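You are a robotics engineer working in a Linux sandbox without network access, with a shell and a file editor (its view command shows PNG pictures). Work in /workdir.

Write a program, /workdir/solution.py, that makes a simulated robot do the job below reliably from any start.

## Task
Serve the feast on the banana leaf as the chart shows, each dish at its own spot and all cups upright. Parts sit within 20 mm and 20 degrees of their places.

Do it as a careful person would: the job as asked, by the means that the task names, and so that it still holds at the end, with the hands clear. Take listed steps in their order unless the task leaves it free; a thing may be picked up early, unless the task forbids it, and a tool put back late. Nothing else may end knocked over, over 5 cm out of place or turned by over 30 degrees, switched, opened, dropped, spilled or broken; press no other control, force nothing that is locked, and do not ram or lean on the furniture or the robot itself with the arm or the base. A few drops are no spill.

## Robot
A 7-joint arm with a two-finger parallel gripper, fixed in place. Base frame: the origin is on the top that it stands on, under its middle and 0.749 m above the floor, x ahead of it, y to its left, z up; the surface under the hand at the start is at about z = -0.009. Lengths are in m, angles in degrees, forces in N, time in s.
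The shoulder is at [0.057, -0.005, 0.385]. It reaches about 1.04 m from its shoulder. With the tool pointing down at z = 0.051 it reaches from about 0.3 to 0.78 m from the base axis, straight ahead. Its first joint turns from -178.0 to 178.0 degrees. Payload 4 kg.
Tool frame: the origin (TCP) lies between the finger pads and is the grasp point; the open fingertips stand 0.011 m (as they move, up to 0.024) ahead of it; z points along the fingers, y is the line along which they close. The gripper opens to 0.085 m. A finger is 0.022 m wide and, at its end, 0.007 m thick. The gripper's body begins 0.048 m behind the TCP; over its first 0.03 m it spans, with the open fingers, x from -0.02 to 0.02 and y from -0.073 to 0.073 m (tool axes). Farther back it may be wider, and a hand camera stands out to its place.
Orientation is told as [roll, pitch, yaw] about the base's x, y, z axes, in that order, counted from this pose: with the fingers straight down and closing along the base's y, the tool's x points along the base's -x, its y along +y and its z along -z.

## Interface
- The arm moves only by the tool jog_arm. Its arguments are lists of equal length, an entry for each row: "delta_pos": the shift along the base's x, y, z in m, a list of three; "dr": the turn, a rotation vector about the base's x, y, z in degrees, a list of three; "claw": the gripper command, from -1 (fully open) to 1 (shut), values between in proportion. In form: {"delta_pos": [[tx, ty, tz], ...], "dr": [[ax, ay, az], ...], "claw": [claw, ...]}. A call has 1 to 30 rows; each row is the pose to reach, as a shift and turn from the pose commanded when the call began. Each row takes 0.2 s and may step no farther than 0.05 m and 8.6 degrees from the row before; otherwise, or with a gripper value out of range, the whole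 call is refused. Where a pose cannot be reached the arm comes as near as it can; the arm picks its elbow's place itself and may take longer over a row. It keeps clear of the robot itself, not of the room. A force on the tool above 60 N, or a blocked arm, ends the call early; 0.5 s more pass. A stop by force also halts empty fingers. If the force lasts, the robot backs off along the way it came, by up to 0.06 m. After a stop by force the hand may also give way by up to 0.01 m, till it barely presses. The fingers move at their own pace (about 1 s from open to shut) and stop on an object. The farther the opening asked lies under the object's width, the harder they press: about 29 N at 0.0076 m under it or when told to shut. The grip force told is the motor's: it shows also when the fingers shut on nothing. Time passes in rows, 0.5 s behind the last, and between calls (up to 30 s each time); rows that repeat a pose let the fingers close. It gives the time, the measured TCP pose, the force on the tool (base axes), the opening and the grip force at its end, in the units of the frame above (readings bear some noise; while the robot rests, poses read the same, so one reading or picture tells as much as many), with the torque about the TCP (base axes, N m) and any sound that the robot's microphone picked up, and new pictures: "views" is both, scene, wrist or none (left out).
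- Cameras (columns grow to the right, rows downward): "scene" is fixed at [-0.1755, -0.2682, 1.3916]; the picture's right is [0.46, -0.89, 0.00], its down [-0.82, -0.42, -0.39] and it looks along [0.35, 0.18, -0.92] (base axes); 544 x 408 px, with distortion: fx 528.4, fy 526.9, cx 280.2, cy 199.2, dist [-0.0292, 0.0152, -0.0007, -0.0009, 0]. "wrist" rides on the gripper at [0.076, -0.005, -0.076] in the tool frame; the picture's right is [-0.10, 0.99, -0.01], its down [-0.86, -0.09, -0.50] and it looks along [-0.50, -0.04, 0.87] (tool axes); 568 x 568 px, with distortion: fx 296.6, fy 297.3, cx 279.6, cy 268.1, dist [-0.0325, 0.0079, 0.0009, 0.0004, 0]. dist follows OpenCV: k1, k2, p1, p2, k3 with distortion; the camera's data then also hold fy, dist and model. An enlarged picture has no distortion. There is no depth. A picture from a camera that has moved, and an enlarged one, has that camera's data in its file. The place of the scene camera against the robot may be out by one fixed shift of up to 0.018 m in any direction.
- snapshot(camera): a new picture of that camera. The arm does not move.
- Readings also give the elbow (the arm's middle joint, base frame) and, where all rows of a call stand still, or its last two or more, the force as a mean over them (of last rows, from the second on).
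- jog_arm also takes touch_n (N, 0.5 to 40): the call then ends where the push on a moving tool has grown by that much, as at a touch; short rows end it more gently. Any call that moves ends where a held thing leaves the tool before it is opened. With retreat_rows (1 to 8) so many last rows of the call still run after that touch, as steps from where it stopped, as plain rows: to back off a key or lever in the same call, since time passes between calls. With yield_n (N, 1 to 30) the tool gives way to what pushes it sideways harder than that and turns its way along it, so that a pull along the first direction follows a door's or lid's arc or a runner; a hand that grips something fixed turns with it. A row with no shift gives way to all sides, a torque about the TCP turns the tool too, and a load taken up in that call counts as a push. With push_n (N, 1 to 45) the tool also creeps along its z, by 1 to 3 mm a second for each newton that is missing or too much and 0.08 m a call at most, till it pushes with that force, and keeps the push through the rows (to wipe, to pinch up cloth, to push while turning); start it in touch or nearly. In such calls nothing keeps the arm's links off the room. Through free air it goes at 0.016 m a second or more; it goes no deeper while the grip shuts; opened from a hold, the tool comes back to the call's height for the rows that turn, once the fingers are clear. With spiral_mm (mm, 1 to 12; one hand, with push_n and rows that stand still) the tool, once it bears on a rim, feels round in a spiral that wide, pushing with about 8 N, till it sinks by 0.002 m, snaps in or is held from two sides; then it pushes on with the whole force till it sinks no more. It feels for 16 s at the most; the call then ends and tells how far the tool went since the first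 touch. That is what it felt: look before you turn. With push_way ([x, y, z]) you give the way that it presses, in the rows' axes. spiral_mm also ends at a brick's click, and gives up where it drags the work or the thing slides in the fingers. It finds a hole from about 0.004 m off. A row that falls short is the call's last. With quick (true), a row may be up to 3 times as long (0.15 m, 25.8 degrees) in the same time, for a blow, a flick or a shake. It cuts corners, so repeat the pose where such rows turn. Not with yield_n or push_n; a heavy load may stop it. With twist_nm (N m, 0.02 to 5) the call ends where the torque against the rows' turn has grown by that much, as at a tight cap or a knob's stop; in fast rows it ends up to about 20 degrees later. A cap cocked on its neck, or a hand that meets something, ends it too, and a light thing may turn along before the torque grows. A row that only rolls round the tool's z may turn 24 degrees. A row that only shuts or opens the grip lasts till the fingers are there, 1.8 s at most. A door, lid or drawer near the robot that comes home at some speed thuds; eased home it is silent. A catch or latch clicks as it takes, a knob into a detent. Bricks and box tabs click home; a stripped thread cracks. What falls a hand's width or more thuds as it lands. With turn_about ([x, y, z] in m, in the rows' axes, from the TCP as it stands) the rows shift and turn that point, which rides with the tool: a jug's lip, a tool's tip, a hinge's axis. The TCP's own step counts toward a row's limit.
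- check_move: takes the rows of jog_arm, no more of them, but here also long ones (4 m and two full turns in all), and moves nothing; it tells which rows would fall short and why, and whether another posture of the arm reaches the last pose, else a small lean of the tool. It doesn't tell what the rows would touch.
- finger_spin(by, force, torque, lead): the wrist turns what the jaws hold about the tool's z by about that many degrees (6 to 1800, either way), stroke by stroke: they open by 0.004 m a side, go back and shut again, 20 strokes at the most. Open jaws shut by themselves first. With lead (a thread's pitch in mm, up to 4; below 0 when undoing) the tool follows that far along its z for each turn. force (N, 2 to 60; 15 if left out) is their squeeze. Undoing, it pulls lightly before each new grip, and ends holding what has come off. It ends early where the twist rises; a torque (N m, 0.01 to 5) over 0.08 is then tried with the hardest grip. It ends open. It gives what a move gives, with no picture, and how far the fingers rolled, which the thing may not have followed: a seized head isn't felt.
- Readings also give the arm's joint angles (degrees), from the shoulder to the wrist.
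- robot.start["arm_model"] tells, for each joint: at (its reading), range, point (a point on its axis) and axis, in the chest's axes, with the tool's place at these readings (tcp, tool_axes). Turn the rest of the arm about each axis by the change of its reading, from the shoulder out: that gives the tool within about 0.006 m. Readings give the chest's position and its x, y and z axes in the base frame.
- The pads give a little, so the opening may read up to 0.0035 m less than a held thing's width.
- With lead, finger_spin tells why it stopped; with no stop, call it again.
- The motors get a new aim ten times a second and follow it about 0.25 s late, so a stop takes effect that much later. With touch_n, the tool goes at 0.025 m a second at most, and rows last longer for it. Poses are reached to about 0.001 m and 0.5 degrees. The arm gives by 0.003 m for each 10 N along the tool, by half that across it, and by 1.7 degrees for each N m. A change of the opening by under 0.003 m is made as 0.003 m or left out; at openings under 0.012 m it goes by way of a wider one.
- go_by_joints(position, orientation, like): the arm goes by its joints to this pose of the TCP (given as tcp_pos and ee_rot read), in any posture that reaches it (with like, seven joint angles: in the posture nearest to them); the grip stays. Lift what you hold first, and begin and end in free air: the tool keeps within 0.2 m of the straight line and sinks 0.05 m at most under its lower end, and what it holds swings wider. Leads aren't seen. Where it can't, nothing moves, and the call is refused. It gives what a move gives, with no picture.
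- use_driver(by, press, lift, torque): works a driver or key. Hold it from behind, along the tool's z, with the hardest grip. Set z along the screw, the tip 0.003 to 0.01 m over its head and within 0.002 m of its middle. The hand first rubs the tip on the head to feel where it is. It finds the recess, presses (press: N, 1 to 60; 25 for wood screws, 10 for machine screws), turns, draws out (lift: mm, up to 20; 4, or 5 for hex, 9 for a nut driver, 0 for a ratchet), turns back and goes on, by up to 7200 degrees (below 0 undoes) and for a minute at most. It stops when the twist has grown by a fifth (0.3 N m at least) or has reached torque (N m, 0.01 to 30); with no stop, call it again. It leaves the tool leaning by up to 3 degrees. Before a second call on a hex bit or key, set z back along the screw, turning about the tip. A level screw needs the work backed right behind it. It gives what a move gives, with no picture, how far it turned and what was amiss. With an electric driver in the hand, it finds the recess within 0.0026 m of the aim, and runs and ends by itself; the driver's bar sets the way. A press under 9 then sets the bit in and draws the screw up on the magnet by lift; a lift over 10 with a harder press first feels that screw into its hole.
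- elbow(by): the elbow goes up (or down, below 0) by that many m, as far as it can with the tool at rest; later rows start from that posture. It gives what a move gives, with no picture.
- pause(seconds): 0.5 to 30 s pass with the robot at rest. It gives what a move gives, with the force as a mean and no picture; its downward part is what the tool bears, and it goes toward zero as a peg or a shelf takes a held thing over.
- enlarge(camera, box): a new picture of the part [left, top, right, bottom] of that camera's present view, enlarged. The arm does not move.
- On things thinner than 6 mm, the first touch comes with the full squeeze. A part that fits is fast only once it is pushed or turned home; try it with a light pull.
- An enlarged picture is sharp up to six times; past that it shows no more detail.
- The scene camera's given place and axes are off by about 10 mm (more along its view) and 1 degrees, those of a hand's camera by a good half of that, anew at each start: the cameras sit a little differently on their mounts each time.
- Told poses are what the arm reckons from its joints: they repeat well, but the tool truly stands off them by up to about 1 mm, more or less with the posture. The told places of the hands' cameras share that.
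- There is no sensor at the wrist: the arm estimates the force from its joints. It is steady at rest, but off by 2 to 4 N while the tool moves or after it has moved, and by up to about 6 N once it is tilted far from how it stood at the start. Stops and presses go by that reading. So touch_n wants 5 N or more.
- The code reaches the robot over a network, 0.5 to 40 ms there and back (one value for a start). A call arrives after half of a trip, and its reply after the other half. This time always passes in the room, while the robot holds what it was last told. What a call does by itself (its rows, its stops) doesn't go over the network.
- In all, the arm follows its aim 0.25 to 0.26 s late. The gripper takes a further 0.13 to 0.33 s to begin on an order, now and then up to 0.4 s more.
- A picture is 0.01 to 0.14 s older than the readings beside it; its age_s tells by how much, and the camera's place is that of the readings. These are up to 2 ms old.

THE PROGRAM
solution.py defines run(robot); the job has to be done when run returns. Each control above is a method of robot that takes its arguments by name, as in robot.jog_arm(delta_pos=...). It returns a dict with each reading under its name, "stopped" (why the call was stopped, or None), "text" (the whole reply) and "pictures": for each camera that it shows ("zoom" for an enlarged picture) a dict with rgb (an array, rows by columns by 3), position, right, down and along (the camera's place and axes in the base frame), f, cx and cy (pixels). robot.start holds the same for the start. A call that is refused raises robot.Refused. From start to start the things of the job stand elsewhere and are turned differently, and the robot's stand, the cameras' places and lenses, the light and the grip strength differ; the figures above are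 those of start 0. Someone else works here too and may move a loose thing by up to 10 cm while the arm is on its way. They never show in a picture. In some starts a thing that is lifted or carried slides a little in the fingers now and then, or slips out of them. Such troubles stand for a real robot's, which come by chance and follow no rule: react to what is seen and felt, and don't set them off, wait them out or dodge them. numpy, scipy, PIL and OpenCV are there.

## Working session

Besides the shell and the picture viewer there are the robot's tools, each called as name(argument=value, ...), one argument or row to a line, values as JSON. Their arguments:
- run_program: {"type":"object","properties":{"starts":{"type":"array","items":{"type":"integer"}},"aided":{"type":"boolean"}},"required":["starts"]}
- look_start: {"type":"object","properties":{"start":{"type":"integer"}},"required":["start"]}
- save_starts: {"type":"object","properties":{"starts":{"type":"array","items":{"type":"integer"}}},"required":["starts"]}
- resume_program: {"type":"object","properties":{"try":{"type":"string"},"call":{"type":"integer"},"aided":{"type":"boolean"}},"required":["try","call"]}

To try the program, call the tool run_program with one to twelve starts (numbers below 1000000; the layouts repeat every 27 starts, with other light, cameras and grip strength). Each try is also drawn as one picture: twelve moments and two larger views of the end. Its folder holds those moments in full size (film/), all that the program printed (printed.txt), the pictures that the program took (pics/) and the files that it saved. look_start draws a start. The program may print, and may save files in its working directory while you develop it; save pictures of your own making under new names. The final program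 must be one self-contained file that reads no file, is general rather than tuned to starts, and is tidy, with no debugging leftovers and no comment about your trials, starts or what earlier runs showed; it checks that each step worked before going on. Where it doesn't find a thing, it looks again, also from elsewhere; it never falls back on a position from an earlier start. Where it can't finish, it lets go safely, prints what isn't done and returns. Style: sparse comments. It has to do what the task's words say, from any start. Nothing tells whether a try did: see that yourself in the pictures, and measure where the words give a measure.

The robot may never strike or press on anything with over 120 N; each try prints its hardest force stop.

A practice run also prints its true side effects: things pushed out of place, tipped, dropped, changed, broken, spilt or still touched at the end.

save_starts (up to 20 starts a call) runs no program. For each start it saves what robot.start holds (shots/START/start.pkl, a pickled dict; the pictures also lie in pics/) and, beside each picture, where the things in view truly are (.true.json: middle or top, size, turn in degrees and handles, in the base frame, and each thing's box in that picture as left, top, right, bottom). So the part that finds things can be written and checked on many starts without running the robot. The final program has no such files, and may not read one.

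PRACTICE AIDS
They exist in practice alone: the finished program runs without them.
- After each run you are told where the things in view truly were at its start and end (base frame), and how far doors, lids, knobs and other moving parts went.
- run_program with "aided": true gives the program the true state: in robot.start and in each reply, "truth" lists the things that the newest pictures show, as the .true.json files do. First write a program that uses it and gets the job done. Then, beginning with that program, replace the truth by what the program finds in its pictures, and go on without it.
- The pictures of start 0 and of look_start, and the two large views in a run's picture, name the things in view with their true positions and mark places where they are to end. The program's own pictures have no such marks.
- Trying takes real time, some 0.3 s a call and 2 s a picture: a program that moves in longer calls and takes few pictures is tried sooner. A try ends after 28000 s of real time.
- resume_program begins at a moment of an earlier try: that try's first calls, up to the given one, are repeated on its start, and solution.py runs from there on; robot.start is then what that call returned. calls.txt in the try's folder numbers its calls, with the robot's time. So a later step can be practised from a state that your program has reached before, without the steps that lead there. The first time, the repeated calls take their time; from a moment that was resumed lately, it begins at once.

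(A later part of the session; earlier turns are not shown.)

View /workdir/tmp/sc4.png

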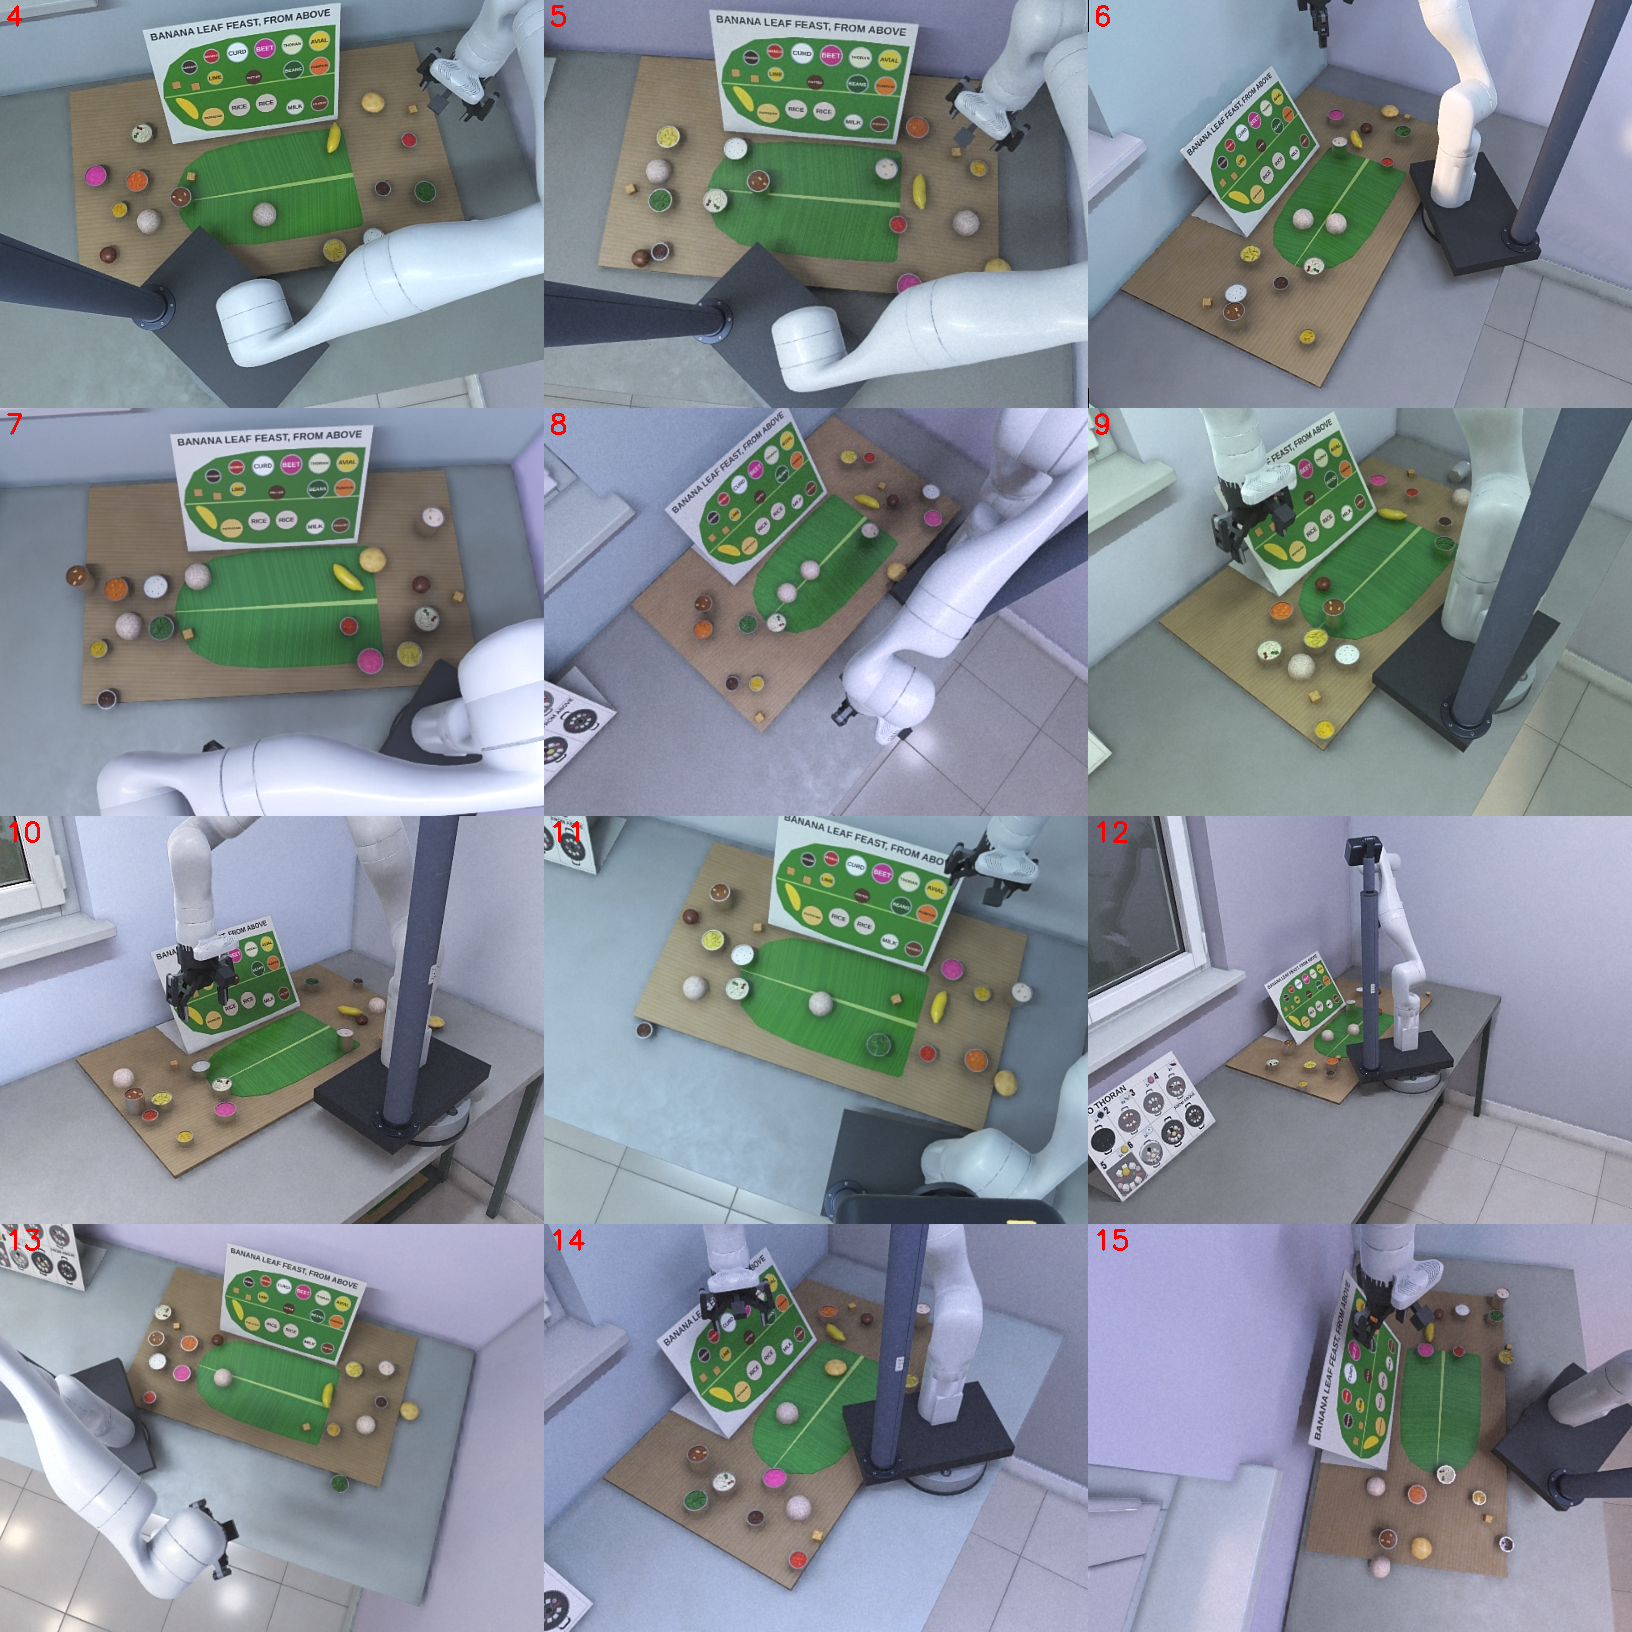

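View /workdir/tmp/sc16.png

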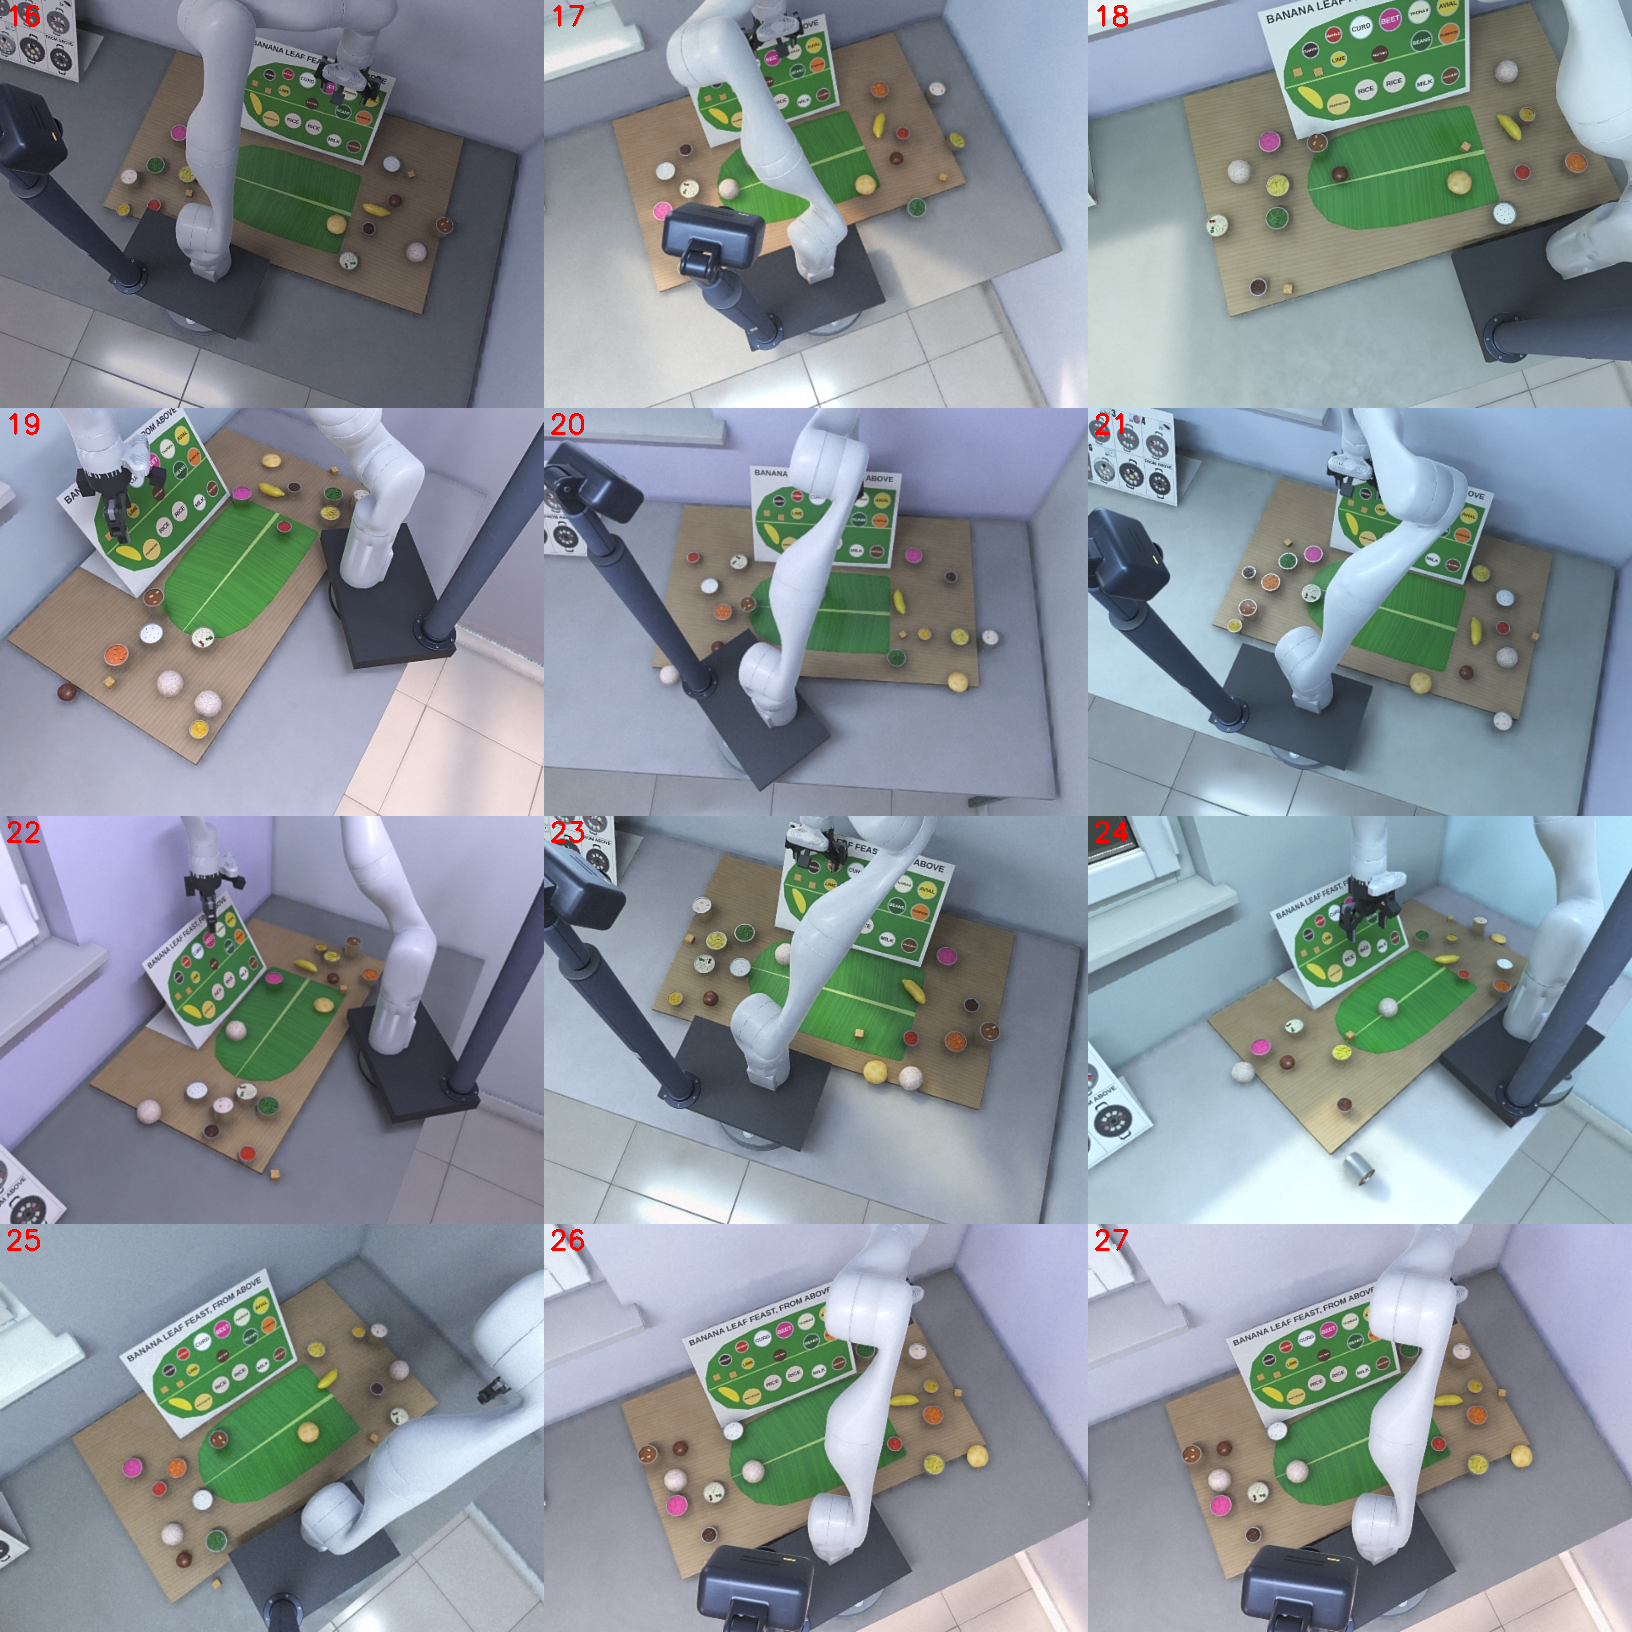

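```bash
cd /workdir; cat > solution.py <<'E'
import numpy as np, pickle, time
from scipy.spatial.transform import Rotation as Rot
R0=np.diag([-1.,1,-1])
def rot(e): return Rot.from_euler('xyz',e,degrees=True).as_matrix()@R0
def run(robot):
    st=robot.start
    print([t['name'] for t in st['truth']] if isinstance(st.get('truth'),list) else st.get('truth'))
    print(dir(robot))
    P=np.array(st['tcp_pos']);R=rot(st['ee_rot'])
    log=[]
    def go(p,e,views=None):
        nonlocal P,R
        p=np.array(p);Rn=rot(e)
        rv=Rot.from_matrix(Rn@R.T).as_rotvec(degrees=True)
        n=int(max(np.linalg.norm(p-P)/0.045,np.linalg.norm(rv)/8))+1
        k=np.arange(1,n+1)/n
        kw={'views':views} if views else {}
        r=robot.jog_arm(delta_pos=[list((p-P)*a) for a in k],dr=[list(rv*a) for a in k],claw=[-1]*n,**kw)
        P,R=p,Rn
        print(r['text']);log.append(r)
        return r
    go([0.45,-0.07,0.4],[0,0,0],'both')
    r=go([0.3,-0.07,0.42],[0,25,0],'both')
    print(r.keys()); print(r['truth'])
    r=robot.enlarge(camera='wrist',box=[100,0,460,360]);log.append(r);print(r['text'],{k:(v if k!='rgb' else v.shape) for k,v in r['pictures']['zoom'].items()})
    r=robot.enlarge(camera='wrist',box=[200,100,300,160]);log.append(r);print(r['text'],{k:(v if k!='rgb' else v.shape) for k,v in r['pictures']['zoom'].items()})
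    go([0.25,0.25,0.42],[0,25,45],'wrist')
    go([0.3,-0.07,0.42],[0,25,0])
    go([0.25,-0.3,0.42],[0,25,-50],'wrist')
    go([0.4,-0.07,0.3],[0,-15,0],'wrist')
    r=robot.check_move(delta_pos=[[0,0,0.1],[0.6,0,0],[-0.3,0,-0.25]],dr=[[0,0,0]]*3,claw=[-1]*3)
    print(r)
    pickle.dump(log,open('log.pkl','wb'))
E
```

```text
(no output)
```

run_program(
  starts=[0],
  aided=true,
)

```text
start 0: the program ran to its end; ended at 13 s after 9 calls; force stops 0; side effects: none; picture: runs/004_start0/film.png
truly, at the start (base frame, m): thoran cup middle [0.361, -0.402, 0.018], turned -25.0 degrees; curd relish cup middle [0.334, 0.279, 0.018], turned 165.0 degrees; beetroot relish cup middle [0.418, 0.195, 0.018], turned 64.0 degrees; avial cup middle [0.307, 0.215, 0.018], turned 159.0 degrees; fried bean cup middle [0.261, -0.225, 0.02], turned 45.0 degrees; pumpkin curry cup middle [0.561, -0.325, 0.018], turned 74.0 degrees; ginger pickle cup middle [0.446, -0.408, 0.015], turned 33.0 degrees; mango pickle cup middle [0.335, -0.301, 0.015], turned -33.0 degrees; lime pickle cup middle [0.194, 0.327, 0.015], turned 23.0 degrees; jaggery payasam tumbler middle [0.482, 0.395, 0.031], turned -11.0 degrees; milk payasam tumbler middle [0.473, -0.502, 0.031], turned -56.0 degrees; red rice mound middle [0.359, 0.076, 0.023], turned 17.0 degrees; red rice mound middle [0.459, 0.268, 0.021], turned 72.0 degrees; small pappadam middle [0.237, -0.491, 0.012], turned 124.0 degrees; rice fritter middle [0.455, 0.081, 0.019], turned 75.0 degrees; jaggery banana chunk middle [0.357, 0.137, 0.014], turned -22.0 degrees
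truly, at the end (base frame, m): thoran cup middle [0.361, -0.402, 0.018], turned -25.0 degrees; curd relish cup middle [0.334, 0.279, 0.018], turned 165.0 degrees; beetroot relish cup middle [0.418, 0.195, 0.018], turned 64.0 degrees; avial cup middle [0.307, 0.215, 0.018], turned 159.0 degrees; fried bean cup middle [0.261, -0.225, 0.02], turned 45.0 degrees; pumpkin curry cup middle [0.561, -0.325, 0.018], turned 74.0 degrees; ginger pickle cup middle [0.446, -0.408, 0.015], turned 33.0 degrees; mango pickle cup middle [0.335, -0.301, 0.015], turned -33.0 degrees; lime pickle cup middle [0.194, 0.327, 0.015], turned 23.0 degrees; jaggery payasam tumbler middle [0.482, 0.395, 0.031], turned -11.0 degrees; milk payasam tumbler middle [0.473, -0.502, 0.031], turned -56.0 degrees; red rice mound middle [0.359, 0.076, 0.023], turned 17.0 degrees; red rice mound middle [0.459, 0.268, 0.021], turned 72.0 degrees; small pappadam middle [0.237, -0.491, 0.012], turned 124.0 degrees; rice fritter middle [0.455, 0.081, 0.019], turned 75.0 degrees; jaggery banana chunk middle [0.357, 0.137, 0.014], turned -22.0 degrees
1 is at the shoulder); short by 0.183 m and 0.0 degrees; no clear posture reaches the last pose from here)', 'truth': [{'name': 'thoran cup', 'centre': [0.361, -0.402, 0.018], 'size': [0.051, 0.051, 0.03], 'yaw': -25.0, 'tilt': 0, 'foot_top_z': [0.003, 0.033]}, {'name': 'curd relish cup', 'centre': [0.334, 0.279, 0.018], 'size': [0.051, 0.051, 0.03], 'yaw': 165.0, 'tilt': 0, 'foot_top_z': [0.003, 0.033]}, {'name': 'beetroot relish cup', 'centre': [0.418, 0.195, 0.018], 'size': [0.051, 0.051, 0.03], 'yaw': 64.0, 'tilt': 0, 'foot_top_z': [0.003, 0.033]}, {'name': 'avial cup', 'centre': [0.307, 0.215, 0.018], 'size': [0.051, 0.051, 0.03], 'yaw': 159.0, 'tilt': 0, 'foot_top_z':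 [0.003, 0.033]}, {'name': 'fried bean cup', 'centre': [0.261, -0.225, 0.02], 'size': [0.051, 0.051, 0.03], 'yaw': 45.0, 'tilt': 0, 'foot_top_z': [0.005, 0.035]}, {'name': 'pumpkin curry cup', 'centre': [0.561, -0.325, 0.018], 'size': [0.051, 0.051, 0.03], 'yaw': 74.0, 'tilt': 0, 'foot_top_z': [0.003, 0.033]}, {'name': 'ginger pickle cup', 'centre': [0.446, -0.408, 0.015], 'size': [0.037, 0.037, 0.024], 'yaw': 33.0, 'tilt': 0, 'foot_top_z': [0.003, 0.027]}, {'name': 'mango pickle cup', 'centre': [0.335, -0.301, 0.015], 'size': [0.037, 0.037, 0.024], 'yaw': -33.0, 'tilt': 0, 'foot_top_z': [0.003, 0.027]}, {'name': 'lime pickle cup', 'centre': [0.194, 0.327, 0.015], 'size': [0.037, 0.037, 0.024], 'yaw': 23.0, 'tilt': 0, 'foot_top_z': [0.003, 0.027]}, {'name': 'jaggery payasam tumbler', 'centre': [0.482, 0.395, 0.031], 'size': [0.047, 0.047, 0.056], 'yaw': -11.0, 'tilt': 0, 'foot_top_z': [0.003, 0.059]}, {'name': 'milk payasam tumbler', 'centre': [0.473, -0.502, 0.031], 'size': [0.047, 0.047, 0.056], 'yaw': -56.0, 'tilt': 0, 'foot_top_z': [0.003, 0.059]}, {'name': 'red rice mound', 'centre': [0.359, 0.076, 0.023], 'size': [0.056, 0.056, 0.037], 'yaw': 17.0, 'tilt': 0, 'foot_top_z': [0.005, 0.042]}, {'name': 'red rice mound', 'centre': [0.459, 0.268, 0.021], 'size': [0.056, 0.056, 0.037], 'yaw': 72.0, 'tilt': 0, 'foot_top_z': [0.003, 0.04]}, {'name': 'small pappadam', 'centre': [0.237, -0.491, 0.012], 'size': [0.058, 0.058, 0.019], 'yaw': 124.0, 'tilt': 0, 'foot_top_z': [0.003, 0.022]}, {'name': 'rice fritter', 'centre': [0.455, 0.081, 0.019], 'size': [0.04, 0.04, 0.028], 'yaw': 75.0, 'tilt': 0, 'foot_top_z': [0.005, 0.033]}, {'name': 'jaggery banana chunk', 'centre': [0.357, 0.137, 0.014], 'size': [0.02, 0.02, 0.018], 'yaw': -22.0, 'tilt': 0, 'foot_top_z': [0.005, 0.023]}],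 'pictures': {}}
```

```bash
cd /workdir/runs/004_start0; ls . pics film; cut -c1-600 printed.txt | grep -v "^chest\|^ft_\|^grip"; cat calls.txt | cut -c1-200
```

```text
.:
calls.txt
film
film.png
log.pkl
pics
printed.txt
solution.py

film:
00_0s.png
01_0s.png
02_1s.png
03_1s.png
04_1s.png
05_3s.png
06_3s.png
07_9s.png
08_9s.png
09_9s.png
10_13s.png
11_13s.png

pics:
000_scene.json
000_scene.png
000_wrist.json
000_wrist.png
001_scene.json
001_scene.png
001_wrist.json
001_wrist.png
002_scene.json
002_scene.png
002_wrist.json
002_wrist.png
003_zoom.json
003_zoom.png
004_zoom.json
004_zoom.png
005_wrist.json
005_wrist.png
008_wrist.json
008_wrist.png
009_wrist.json
009_wrist.png
['thoran cup', 'curd relish cup', 'beetroot relish cup', 'avial cup', 'fried bean cup', 'pumpkin curry cup', 'ginger pickle cup', 'mango pickle cup', 'lime pickle cup', 'jaggery payasam tumbler', 'milk payasam tumbler', 'red rice mound', 'red rice mound', 'small pappadam', 'rice fritter', 'jaggery banana chunk']
['Refused', '__class__', '__copy__', '__deepcopy__', '__delattr__', '__dict__', '__dir__', '__doc__', '__eq__', '__firstlineno__', '__format__', '__ge__', '__getattr__', '__getattribute__', '__getstate__', '__gt__', '__hash__', '__init__', '__init_subclass__', '__le__', '__lt__', '__module__', '__ne__', '__new__', '__reduce__', '__reduce_ex__', '__repr__', '__setattr__', '__sizeof__', '__static_attributes__', '__str__', '__subclasshook__', '__weakref__', '_answer', '_n', 'start']
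t: 1.5
tcp_pos: [0.45, -0.0698, 0.3995]
ee_rot: [0.0, -0.2, 0.0]
joint angles: [-55.9, 25.4, -67.1, 91.7, 23.8, 78.7, 166.1]
elbow: [0.1511, -0.1502, 0.7669]
joints allow a turn about the tool's z of: [360.0, -50.0]
t: 2.8
tcp_pos: [0.2997, -0.0695, 0.4198]
ee_rot: [-0.1, 24.8, 0.0]
joint angles: [-60.8, 24.6, -71.5, 96.1, 17.8, 100.9, 165.4]
elbow: [0.134, -0.1531, 0.7701]
joints allow a turn about the tool's z of: [360.0, -50.0]
dict_keys(['stopped', 'text', 't', 'tcp_pos', 'ee_rot', 'ft_force', 'ft_torque', 'gripper_width', 'gripper_force', 'joint angles', 'elbow', "joints allow a turn about the tool's z of", 'chest position', 'chest axes', 'truth', 'pictures'])
[{'name': 'thoran cup', 'centre': [0.361, -0.402, 0.018], 'size': [0.051, 0.051, 0.03], 'yaw': -25.0, 'tilt': 0, 'foot_top_z': [0.003, 0.033]}, {'name': 'curd relish cup', 'centre': [0.334, 0.279, 0.018], 'size': [0.051, 0.051, 0.03], 'yaw': 165.0, 'tilt': 0, 'foot_top_z': [0.003, 0.033]}, {'name': 'beetroot relish cup', 'centre': [0.418, 0.195, 0.018], 'size': [0.051, 0.051, 0.03], 'yaw': 64.0, 'tilt': 0, 'foot_top_z': [0.003, 0.033]}, {'name': 'avial cup', 'centre': [0.307, 0.215, 0.018], 'size': [0.051, 0.051, 0.03], 'yaw': 159.0, 'tilt': 0, 'foot_top_z': [0.003, 0.033]}, {'name': 'fried be
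1.53 times; it has an f, cx and cy of its own {'position': array([ 0.2633, -0.0753,  0.5215]), 'right': array([ 0.0952,  0.9948, -0.0367]), 'down': array([ 0.9913, -0.0914,  0.0946]), 'along': array([ 0.0907, -0.0454, -0.9949]), 'f': 453.8, 'cx': 283.7, 'cy': 424.2, 'age_s': 0.05, 'rgb': (568, 568, 3)}
5.61 times; it has an f, cx and cy of its own {'position': array([ 0.2634, -0.0754,  0.5215]), 'right': array([ 0.0954,  0.9947, -0.0368]), 'down': array([ 0.9914, -0.0916,  0.094 ]), 'along': array([ 0.0902, -0.0454, -0.9949]), 'f': 1663.2, 'cx': 452.2, 'cy': 1064.8, 'age_s': 0.037, 'rgb': (568, 568, 3)}
t: 5.8
tcp_pos: [0.2503, 0.2495, 0.4197]
ee_rot: [-0.3, 25.0, 44.8]
joint angles: [10.2, 35.5, -70.5, 84.1, 18.8, 104.1, 143.1]
elbow: [0.2971, 0.0329, 0.7311]
joints allow a turn about the tool's z of: [360.0, -60.0]
t: 8.6
tcp_pos: [0.3004, -0.0697, 0.4205]
ee_rot: [0.2, 25.2, 0.0]
joint angles: [-60.6, 25.4, -71.9, 95.6, 18.0, 101.5, 164.7]
elbow: [0.1369, -0.1572, 0.7671]
joints allow a turn about the tool's z of: [360.0, -50.0]
t: 10.5
tcp_pos: [0.2501, -0.3, 0.4192]
ee_rot: [0.1, 25.4, -50.4]
joint angles: [-85.7, 34.9, -54.4, 75.6, 20.2, 107.4, 162.1]
elbow: [0.07, -0.236, 0.7332]
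joints allow a turn about the tool's z of: [360.0, -30.0]
t: 12.7
tcp_pos: [0.4001, -0.0677, 0.3]
ee_rot: [-0.3, -14.8, 0.1]
joint angles: [-80.4, 26.8, -86.9, 124.9, 41.0, 44.9, 149.9]
elbow: [0.079, -0.183, 0.7629]
joints allow a turn about the tool's z of: [360.0, -60.0]
{'stopped': None, 'text': 'would fall short: row 2, 3 (row 2: joint 7 at its end (1 is at the shoulder); short by 0.183 m and 0.0 degrees; no clear posture reaches the last pose from here)', 'would fall short': 'row 2, 3 (row 2: joint 7 at its end (1 is at the shoulder); short by 0.183 m and 0.0 degrees; no clear posture reaches the last pose from here)', 'truth': [{'name': 'thoran cup', 'centre': [0.361, -0.402, 0.018], 'size': [0.051, 0.051, 0.03], 'yaw': -25.0, 'tilt': 0, 'foot_top_z': [0.003, 0.033]}, {'name': 'curd relish cup', 'centre': [0.334, 0.279, 0.018], 'size': [0.051, 0.051, 0.03]
1 1.5 s jog_arm
2 2.8 s jog_arm
3 2.9 s enlarge
4 2.9 s enlarge
5 5.8 s jog_arm
6 8.6 s jog_arm
7 10.5 s jog_arm
8 12.7 s jog_arm
9 12.7 s check_move
```

View /workdir/runs/004_start0/film.png

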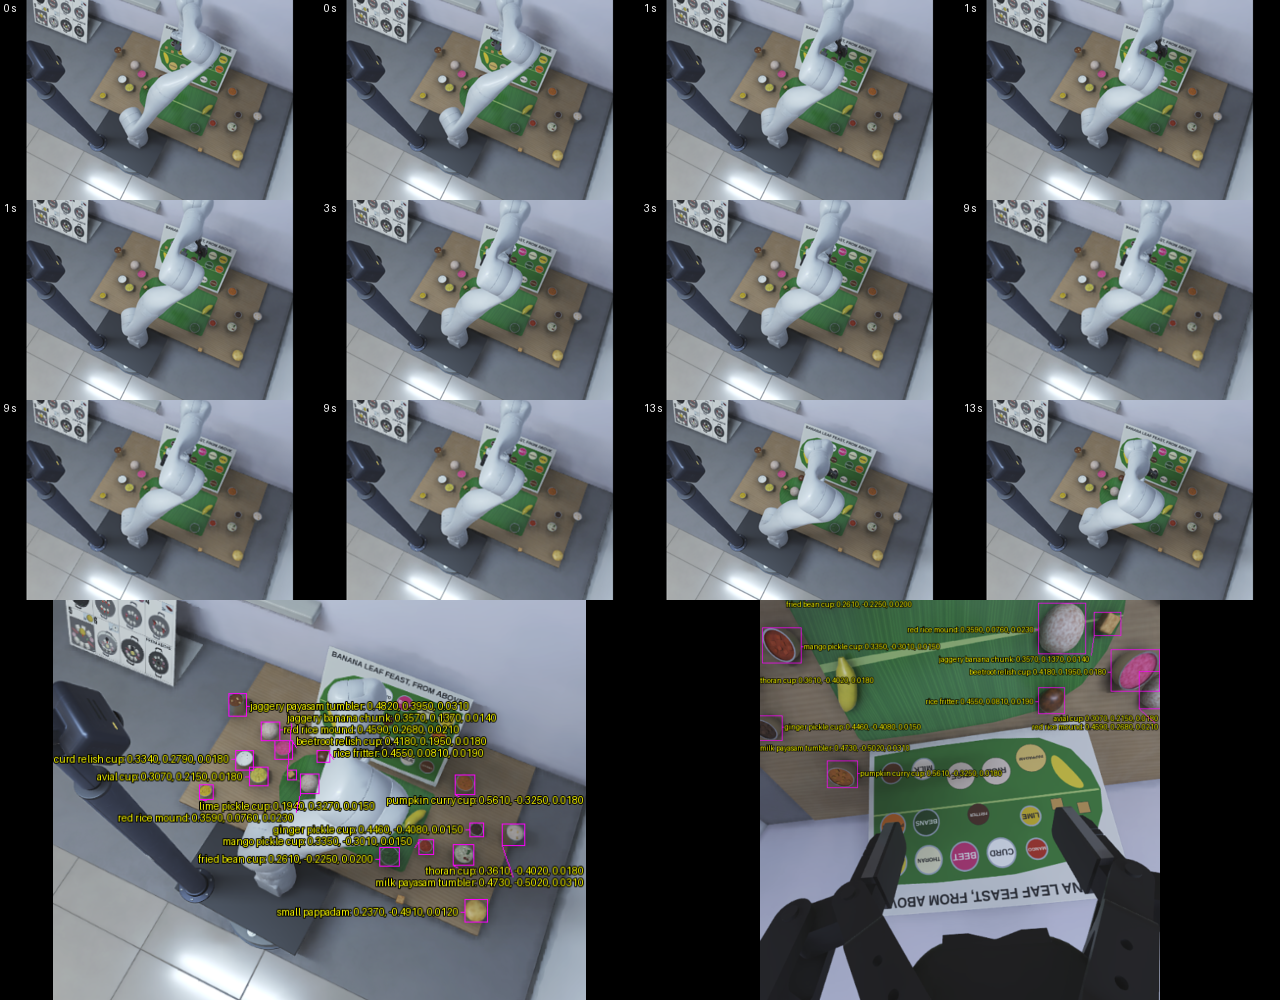

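```bash
cd /workdir; cat > tile.py <<'E'
import sys,cv2,numpy as np
def tile(ims,cols,out,size=None):
    if size: ims=[cv2.resize(i,size,interpolation=cv2.INTER_AREA) for i in ims]
    h=max(i.shape[0] for i in ims);w=max(i.shape[1] for i in ims)
    rows=-(-len(ims)//cols)
    o=np.zeros((rows*h,cols*w,3),np.uint8)
    for k,i in enumerate(ims):
        if i.ndim==2: i=np.dstack([i]*3)
        o[k//cols*h:k//cols*h+i.shape[0],k%cols*w:k%cols*w+i.shape[1]]=i
    cv2.imwrite(out,o)
if __name__=='__main__':
    tile([cv2.imread(f) for f in sys.argv[3:]],int(sys.argv[2]),sys.argv[1])
E
p=runs/004_start0/pics; python3 tile.py tmp/t.png 3 $p/001_wrist.png $p/002_wrist.png $p/003_zoom.png $p/004_zoom.png $p/005_wrist.png $p/008_wrist.png
```

```text
(no output)
```

View /workdir/tmp/t.png

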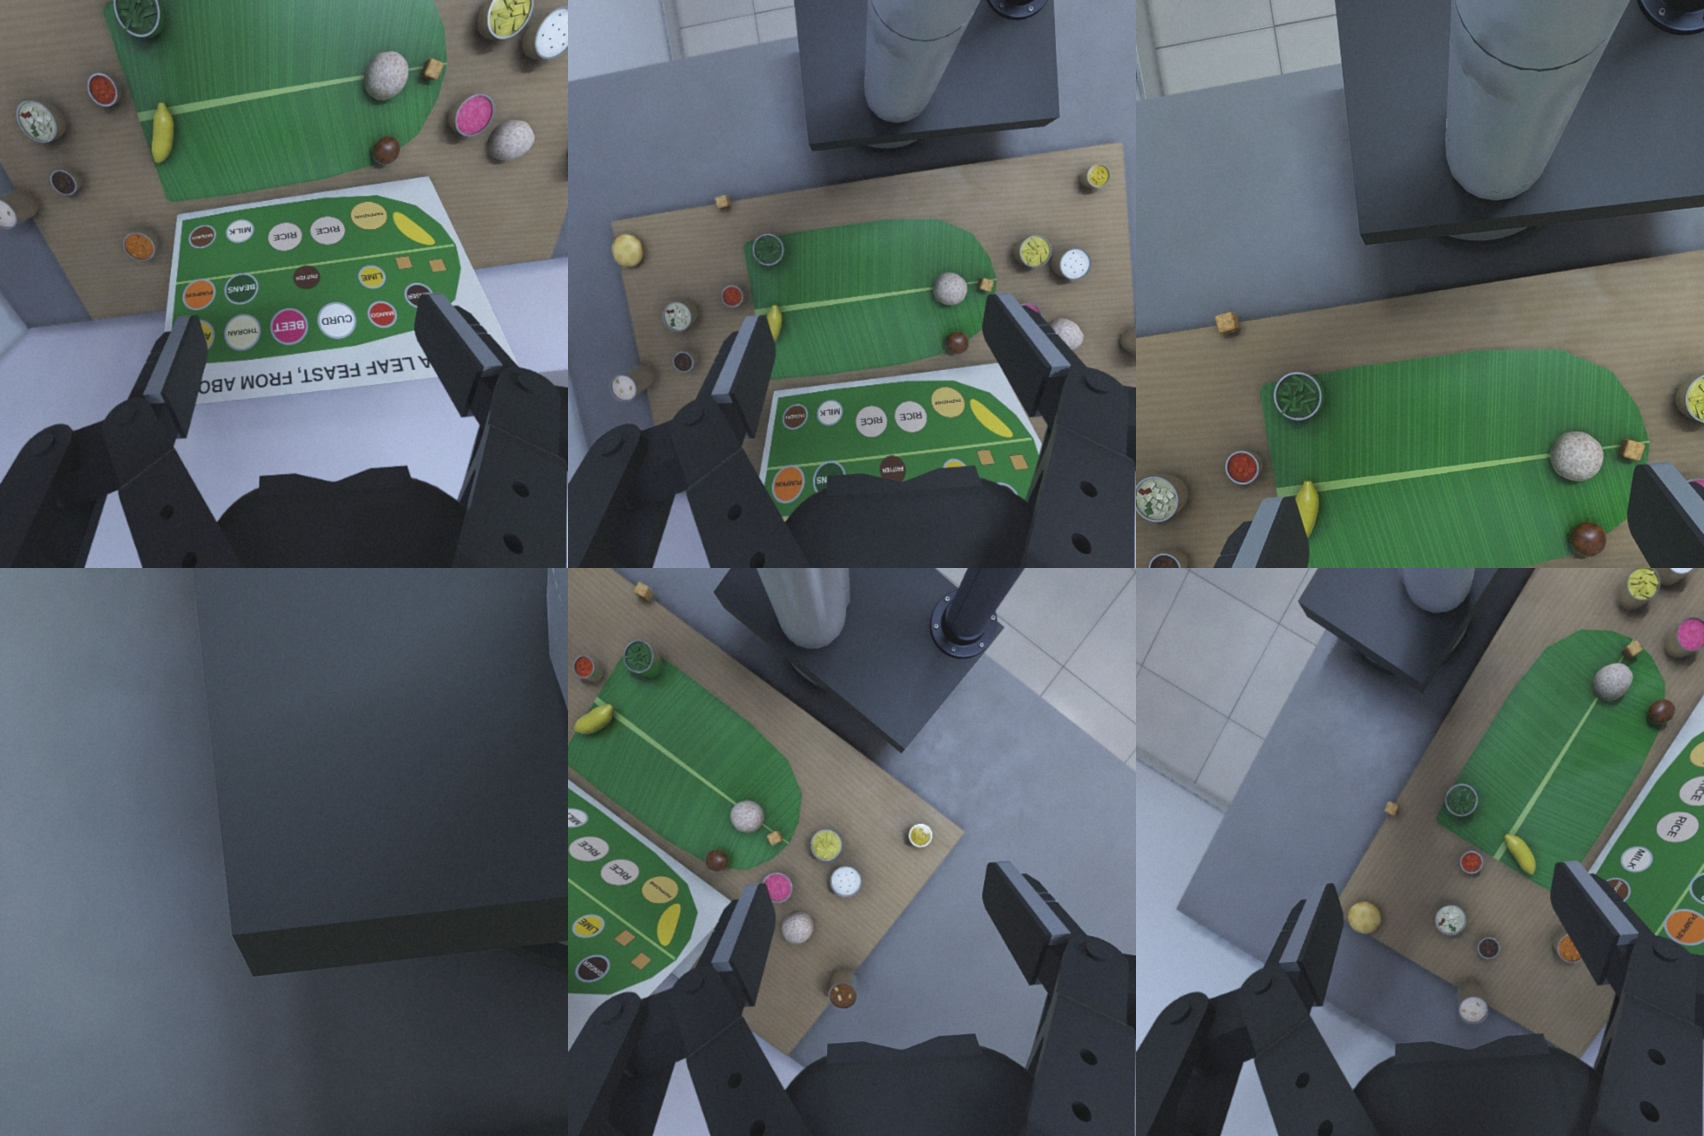

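```bash
cd /workdir; cat > tmp/a.py <<'E'
import pickle,json,cv2,numpy as np
np.set_printoptions(precision=3,suppress=True,linewidth=200)
for s in range(27):
    T=json.load(open(f'shots/{s}/pics/000_scene.true.json'))['things']
    d=pickle.load(open(f'shots/{s}/start.pkl','rb'))
    C=np.array([t['centre'] for t in T]);r=np.hypot(C[:,0]-.06,C[:,1]);a=np.degrees(np.arctan2(C[:,1],C[:,0]-.06))
    ft=np.array([t['foot_top_z'][0] for t in T])
    w=d['pictures']['wrist']
    from scipy.spatial.transform import Rotation as Rot
    R=Rot.from_euler('xyz',d['ee_rot'],degrees=True).as_matrix()@np.diag([-1,1,-1])
    print(s,'yaw',d['ee_rot'][2],np.round(d['joint angles']).astype(int),'r %.2f %.2f a %d %d'%(r.min(),r.max(),a.min(),a.max()),'z',np.median(ft).round(3),'sz',T[0]['size'][0], R.T@(w['position']-d['tcp_pos']),R.T@w['along'],w['f'],w['rgb'].shape[:2], d['pictures']['scene']['f'])
E
python3 tmp/a.py; pip list 2>/dev/null; which gcc g++
```

```text
0 yaw 0.0 [-32  42 -55  88  36  69 151] r 0.30 0.65 a -70 67 z 0.003 sz 0.051 [ 0.076 -0.006 -0.077] [-0.499 -0.043  0.866] 296.6 (568, 568) 528.4
1 yaw 0.0 [-17  24 -47  97  19  67 144] r 0.17 0.65 a -71 64 z 0.009 sz 0.049 [ 0.086  0.001 -0.08 ] [-0.416  0.01   0.909] 266.3 (568, 568) 544.4
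2 yaw 0.0 [ 34  24 -11 101   5  56 133] r 0.31 0.64 a -27 109 z 0.003 sz 0.048 [ 0.077  0.002 -0.08 ] [-0.413 -0.061  0.908] 270.7 (568, 568) 539.0
3 yaw 0.0 [  -1   29   36   83  -18   73 -141] r 0.26 0.63 a -62 58 z 0.007 sz 0.053 [ 0.078 -0.003 -0.08 ] [-0.461 -0.065  0.885] 300.8 (568, 568) 458.9
4 yaw 0.0 [-29  52 -60  82  46  72 145] r 0.22 0.58 a -25 108 z 0.008 sz 0.048 [ 0.083  0.001 -0.078] [-0.442  0.052  0.895] 272.9 (568, 568) 480.8
5 yaw 0.0 [-32  46 -64  92  43  70 139] r 0.23 0.57 a -28 109 z 0.006 sz 0.053 [ 0.08   0.005 -0.075] [-0.455 -0.063  0.888] 240.5 (568, 568) 464.5
6 yaw 0.0 [ -62   32    2   80   -1   68 -116] r 0.18 0.63 a -93 32 z 0.004 sz 0.05 [ 0.082 -0.006 -0.08 ] [-0.356 -0.032  0.934] 295.4 (568, 568) 512.8
7 yaw 0.0 [ 42  23  -7  90   3  67 130] r 0.16 0.81 a -60 29 z 0.004 sz 0.054 [ 0.082  0.006 -0.077] [-0.481  0.019  0.877] 322.1 (568, 568) 497.4
8 yaw 0.0 [93 32 -9 89  6 59 77] r 0.15 0.74 a -32 85 z 0.004 sz 0.053 [ 0.077 -0.005 -0.079] [-0.395 -0.02   0.918] 241.3 (568, 568) 360.8
9 yaw 0.0 [ 25  18 -18 106   7  57 134] r 0.24 0.66 a -57 77 z 0.01 sz 0.052 [ 0.077  0.005 -0.078] [-0.439  0.06   0.896] 298.8 (568, 568) 434.9
10 yaw 0.1 [ 48  25  -9 102   5  54 121] r 0.20 0.65 a -70 66 z 0.003 sz 0.047 [ 0.083 -0.004 -0.079] [-0.496 -0.065  0.866] 251.6 (568, 568) 533.6
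11 yaw 0.1 [-24  40 -58  85  35  74 143] r 0.24 0.82 a -32 79 z 0.001 sz 0.052 [ 0.083 -0.002 -0.08 ] [-0.422 -0.048  0.905] 295.9 (568, 568) 462.1
12 yaw 0.0 [  16   33   45   81  -23   76 -150] r 0.25 0.61 a -26 94 z 0.011 sz 0.048 [ 0.076 -0.003 -0.076] [-0.491  0.051  0.87 ] 299.5 (568, 568) 533.6
13 yaw -0.1 [ -60   17    4   99   -1   64 -116] r 0.14 0.86 a -34 57 z 0.002 sz 0.051 [ 0.076 -0.004 -0.077] [-0.366 -0.063  0.928] 293.7 (568, 568) 373.0
14 yaw -0.1 [ 68  21  -6  93   2  65 106] r 0.16 0.59 a -15 123 z 0.003 sz 0.052 [ 0.083  0.003 -0.074] [-0.351  0.058  0.935] 281.8 (568, 568) 539.0
15 yaw 0.0 [ 20  33 -20  90  12  59 137] r 0.21 0.63 a -33 109 z 0.005 sz 0.047 [ 0.078  0.005 -0.075] [-0.387  0.021  0.922] 313.2 (568, 568) 240.8
16 yaw -0.1 [  12   29   46   90  -22   70 -141] r 0.23 0.62 a -63 81 z 0.006 sz 0.048 [ 0.074 -0.002 -0.074] [-0.432 -0.062  0.9  ] 272.0 (568, 568) 533.6
17 yaw 0.0 [  23   34   52   87  -28   72 -147] r 0.28 0.63 a -77 49 z 0.009 sz 0.051 [ 0.081 -0.002 -0.078] [-0.355  0.07   0.932] 290.8 (568, 568) 533.6
18 yaw 0.2 [  41   46   81   85  -45   87 -140] r 0.14 0.71 a -32 80 z 0.009 sz 0.048 [ 0.081 -0.    -0.079] [-0.422 -0.012  0.906] 249.2 (568, 568) 478.0
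19 yaw -0.1 [  21   37   46   92  -28   63 -148] r 0.25 0.68 a -107 36 z 0.005 sz 0.05 [ 0.074 -0.003 -0.074] [-0.362 -0.005  0.932] 280.3 (568, 568) 467.6
20 yaw 0.2 [ 24  34 -19  80  11  68 136] r 0.26 0.62 a -26 122 z 0.01 sz 0.047 [ 0.076  0.003 -0.078] [-0.366 -0.039  0.93 ] 256.8 (568, 568) 528.4
21 yaw 0.0 [-36  35 -66  92  33  74 145] r 0.27 0.58 a -78 67 z 0.011 sz 0.051 [ 0.081  0.005 -0.074] [-0.427  0.023  0.904] 261.3 (568, 568) 533.6
22 yaw 0.0 [ -35   34    9   81   -6   65 -135] r 0.25 0.61 a -104 36 z 0.009 sz 0.052 [ 0.078 -0.003 -0.077] [-0.395  0.039  0.918] 274.8 (568, 568) 491.2
23 yaw 0.1 [-23  45 -54  92  40  64 139] r 0.26 0.56 a -69 71 z 0.006 sz 0.053 [ 0.081 -0.004 -0.074] [-0.477  0.027  0.878] 290.5 (568, 568) 555.3
24 yaw 0.1 [  6  28 -30 107  18  50 135] r 0.21 0.68 a -48 90 z 0.002 sz 0.049 [ 0.079  0.003 -0.079] [-0.435  0.036  0.9  ] 309.6 (568, 568) 381.0
25 yaw 0.0 [-82  24   4  93  -2  63 -94] r 0.26 0.60 a -68 86 z 0.007 sz 0.052 [ 0.081  0.005 -0.074] [-0.403 -0.022  0.915] 294.4 (568, 568) 394.1
26 yaw -0.1 [ -37   31    7   87   -4   62 -135] r 0.27 0.57 a -87 56 z 0.01 sz 0.052 [ 0.078 -0.006 -0.077] [-0.497 -0.007  0.868] 258.1 (568, 568) 539.0which: no gcc in (/usr/local/sbin:/usr/local/bin:/usr/sbin:/usr/bin:/sbin:/bin)
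which: no g++ in (/usr/local/sbin:/usr/local/bin:/usr/sbin:/usr/bin:/sbin:/bin)
```

save_starts(
  starts=[27,28,54,55,40,36,51,100001],
)

```text
shots/27: start.pkl, pics/000_scene.true.json, pics/000_wrist.true.json
shots/28: start.pkl, pics/000_scene.true.json, pics/000_wrist.true.json
shots/54: start.pkl, pics/000_scene.true.json, pics/000_wrist.true.json
shots/55: start.pkl, pics/000_scene.true.json, pics/000_wrist.true.json
shots/40: start.pkl, pics/000_scene.true.json, pics/000_wrist.true.json
shots/36: start.pkl, pics/000_scene.true.json, pics/000_wrist.true.json
shots/51: start.pkl, pics/000_scene.true.json, pics/000_wrist.true.json
shots/100001: start.pkl, pics/000_scene.true.json, pics/000_wrist.true.json
```

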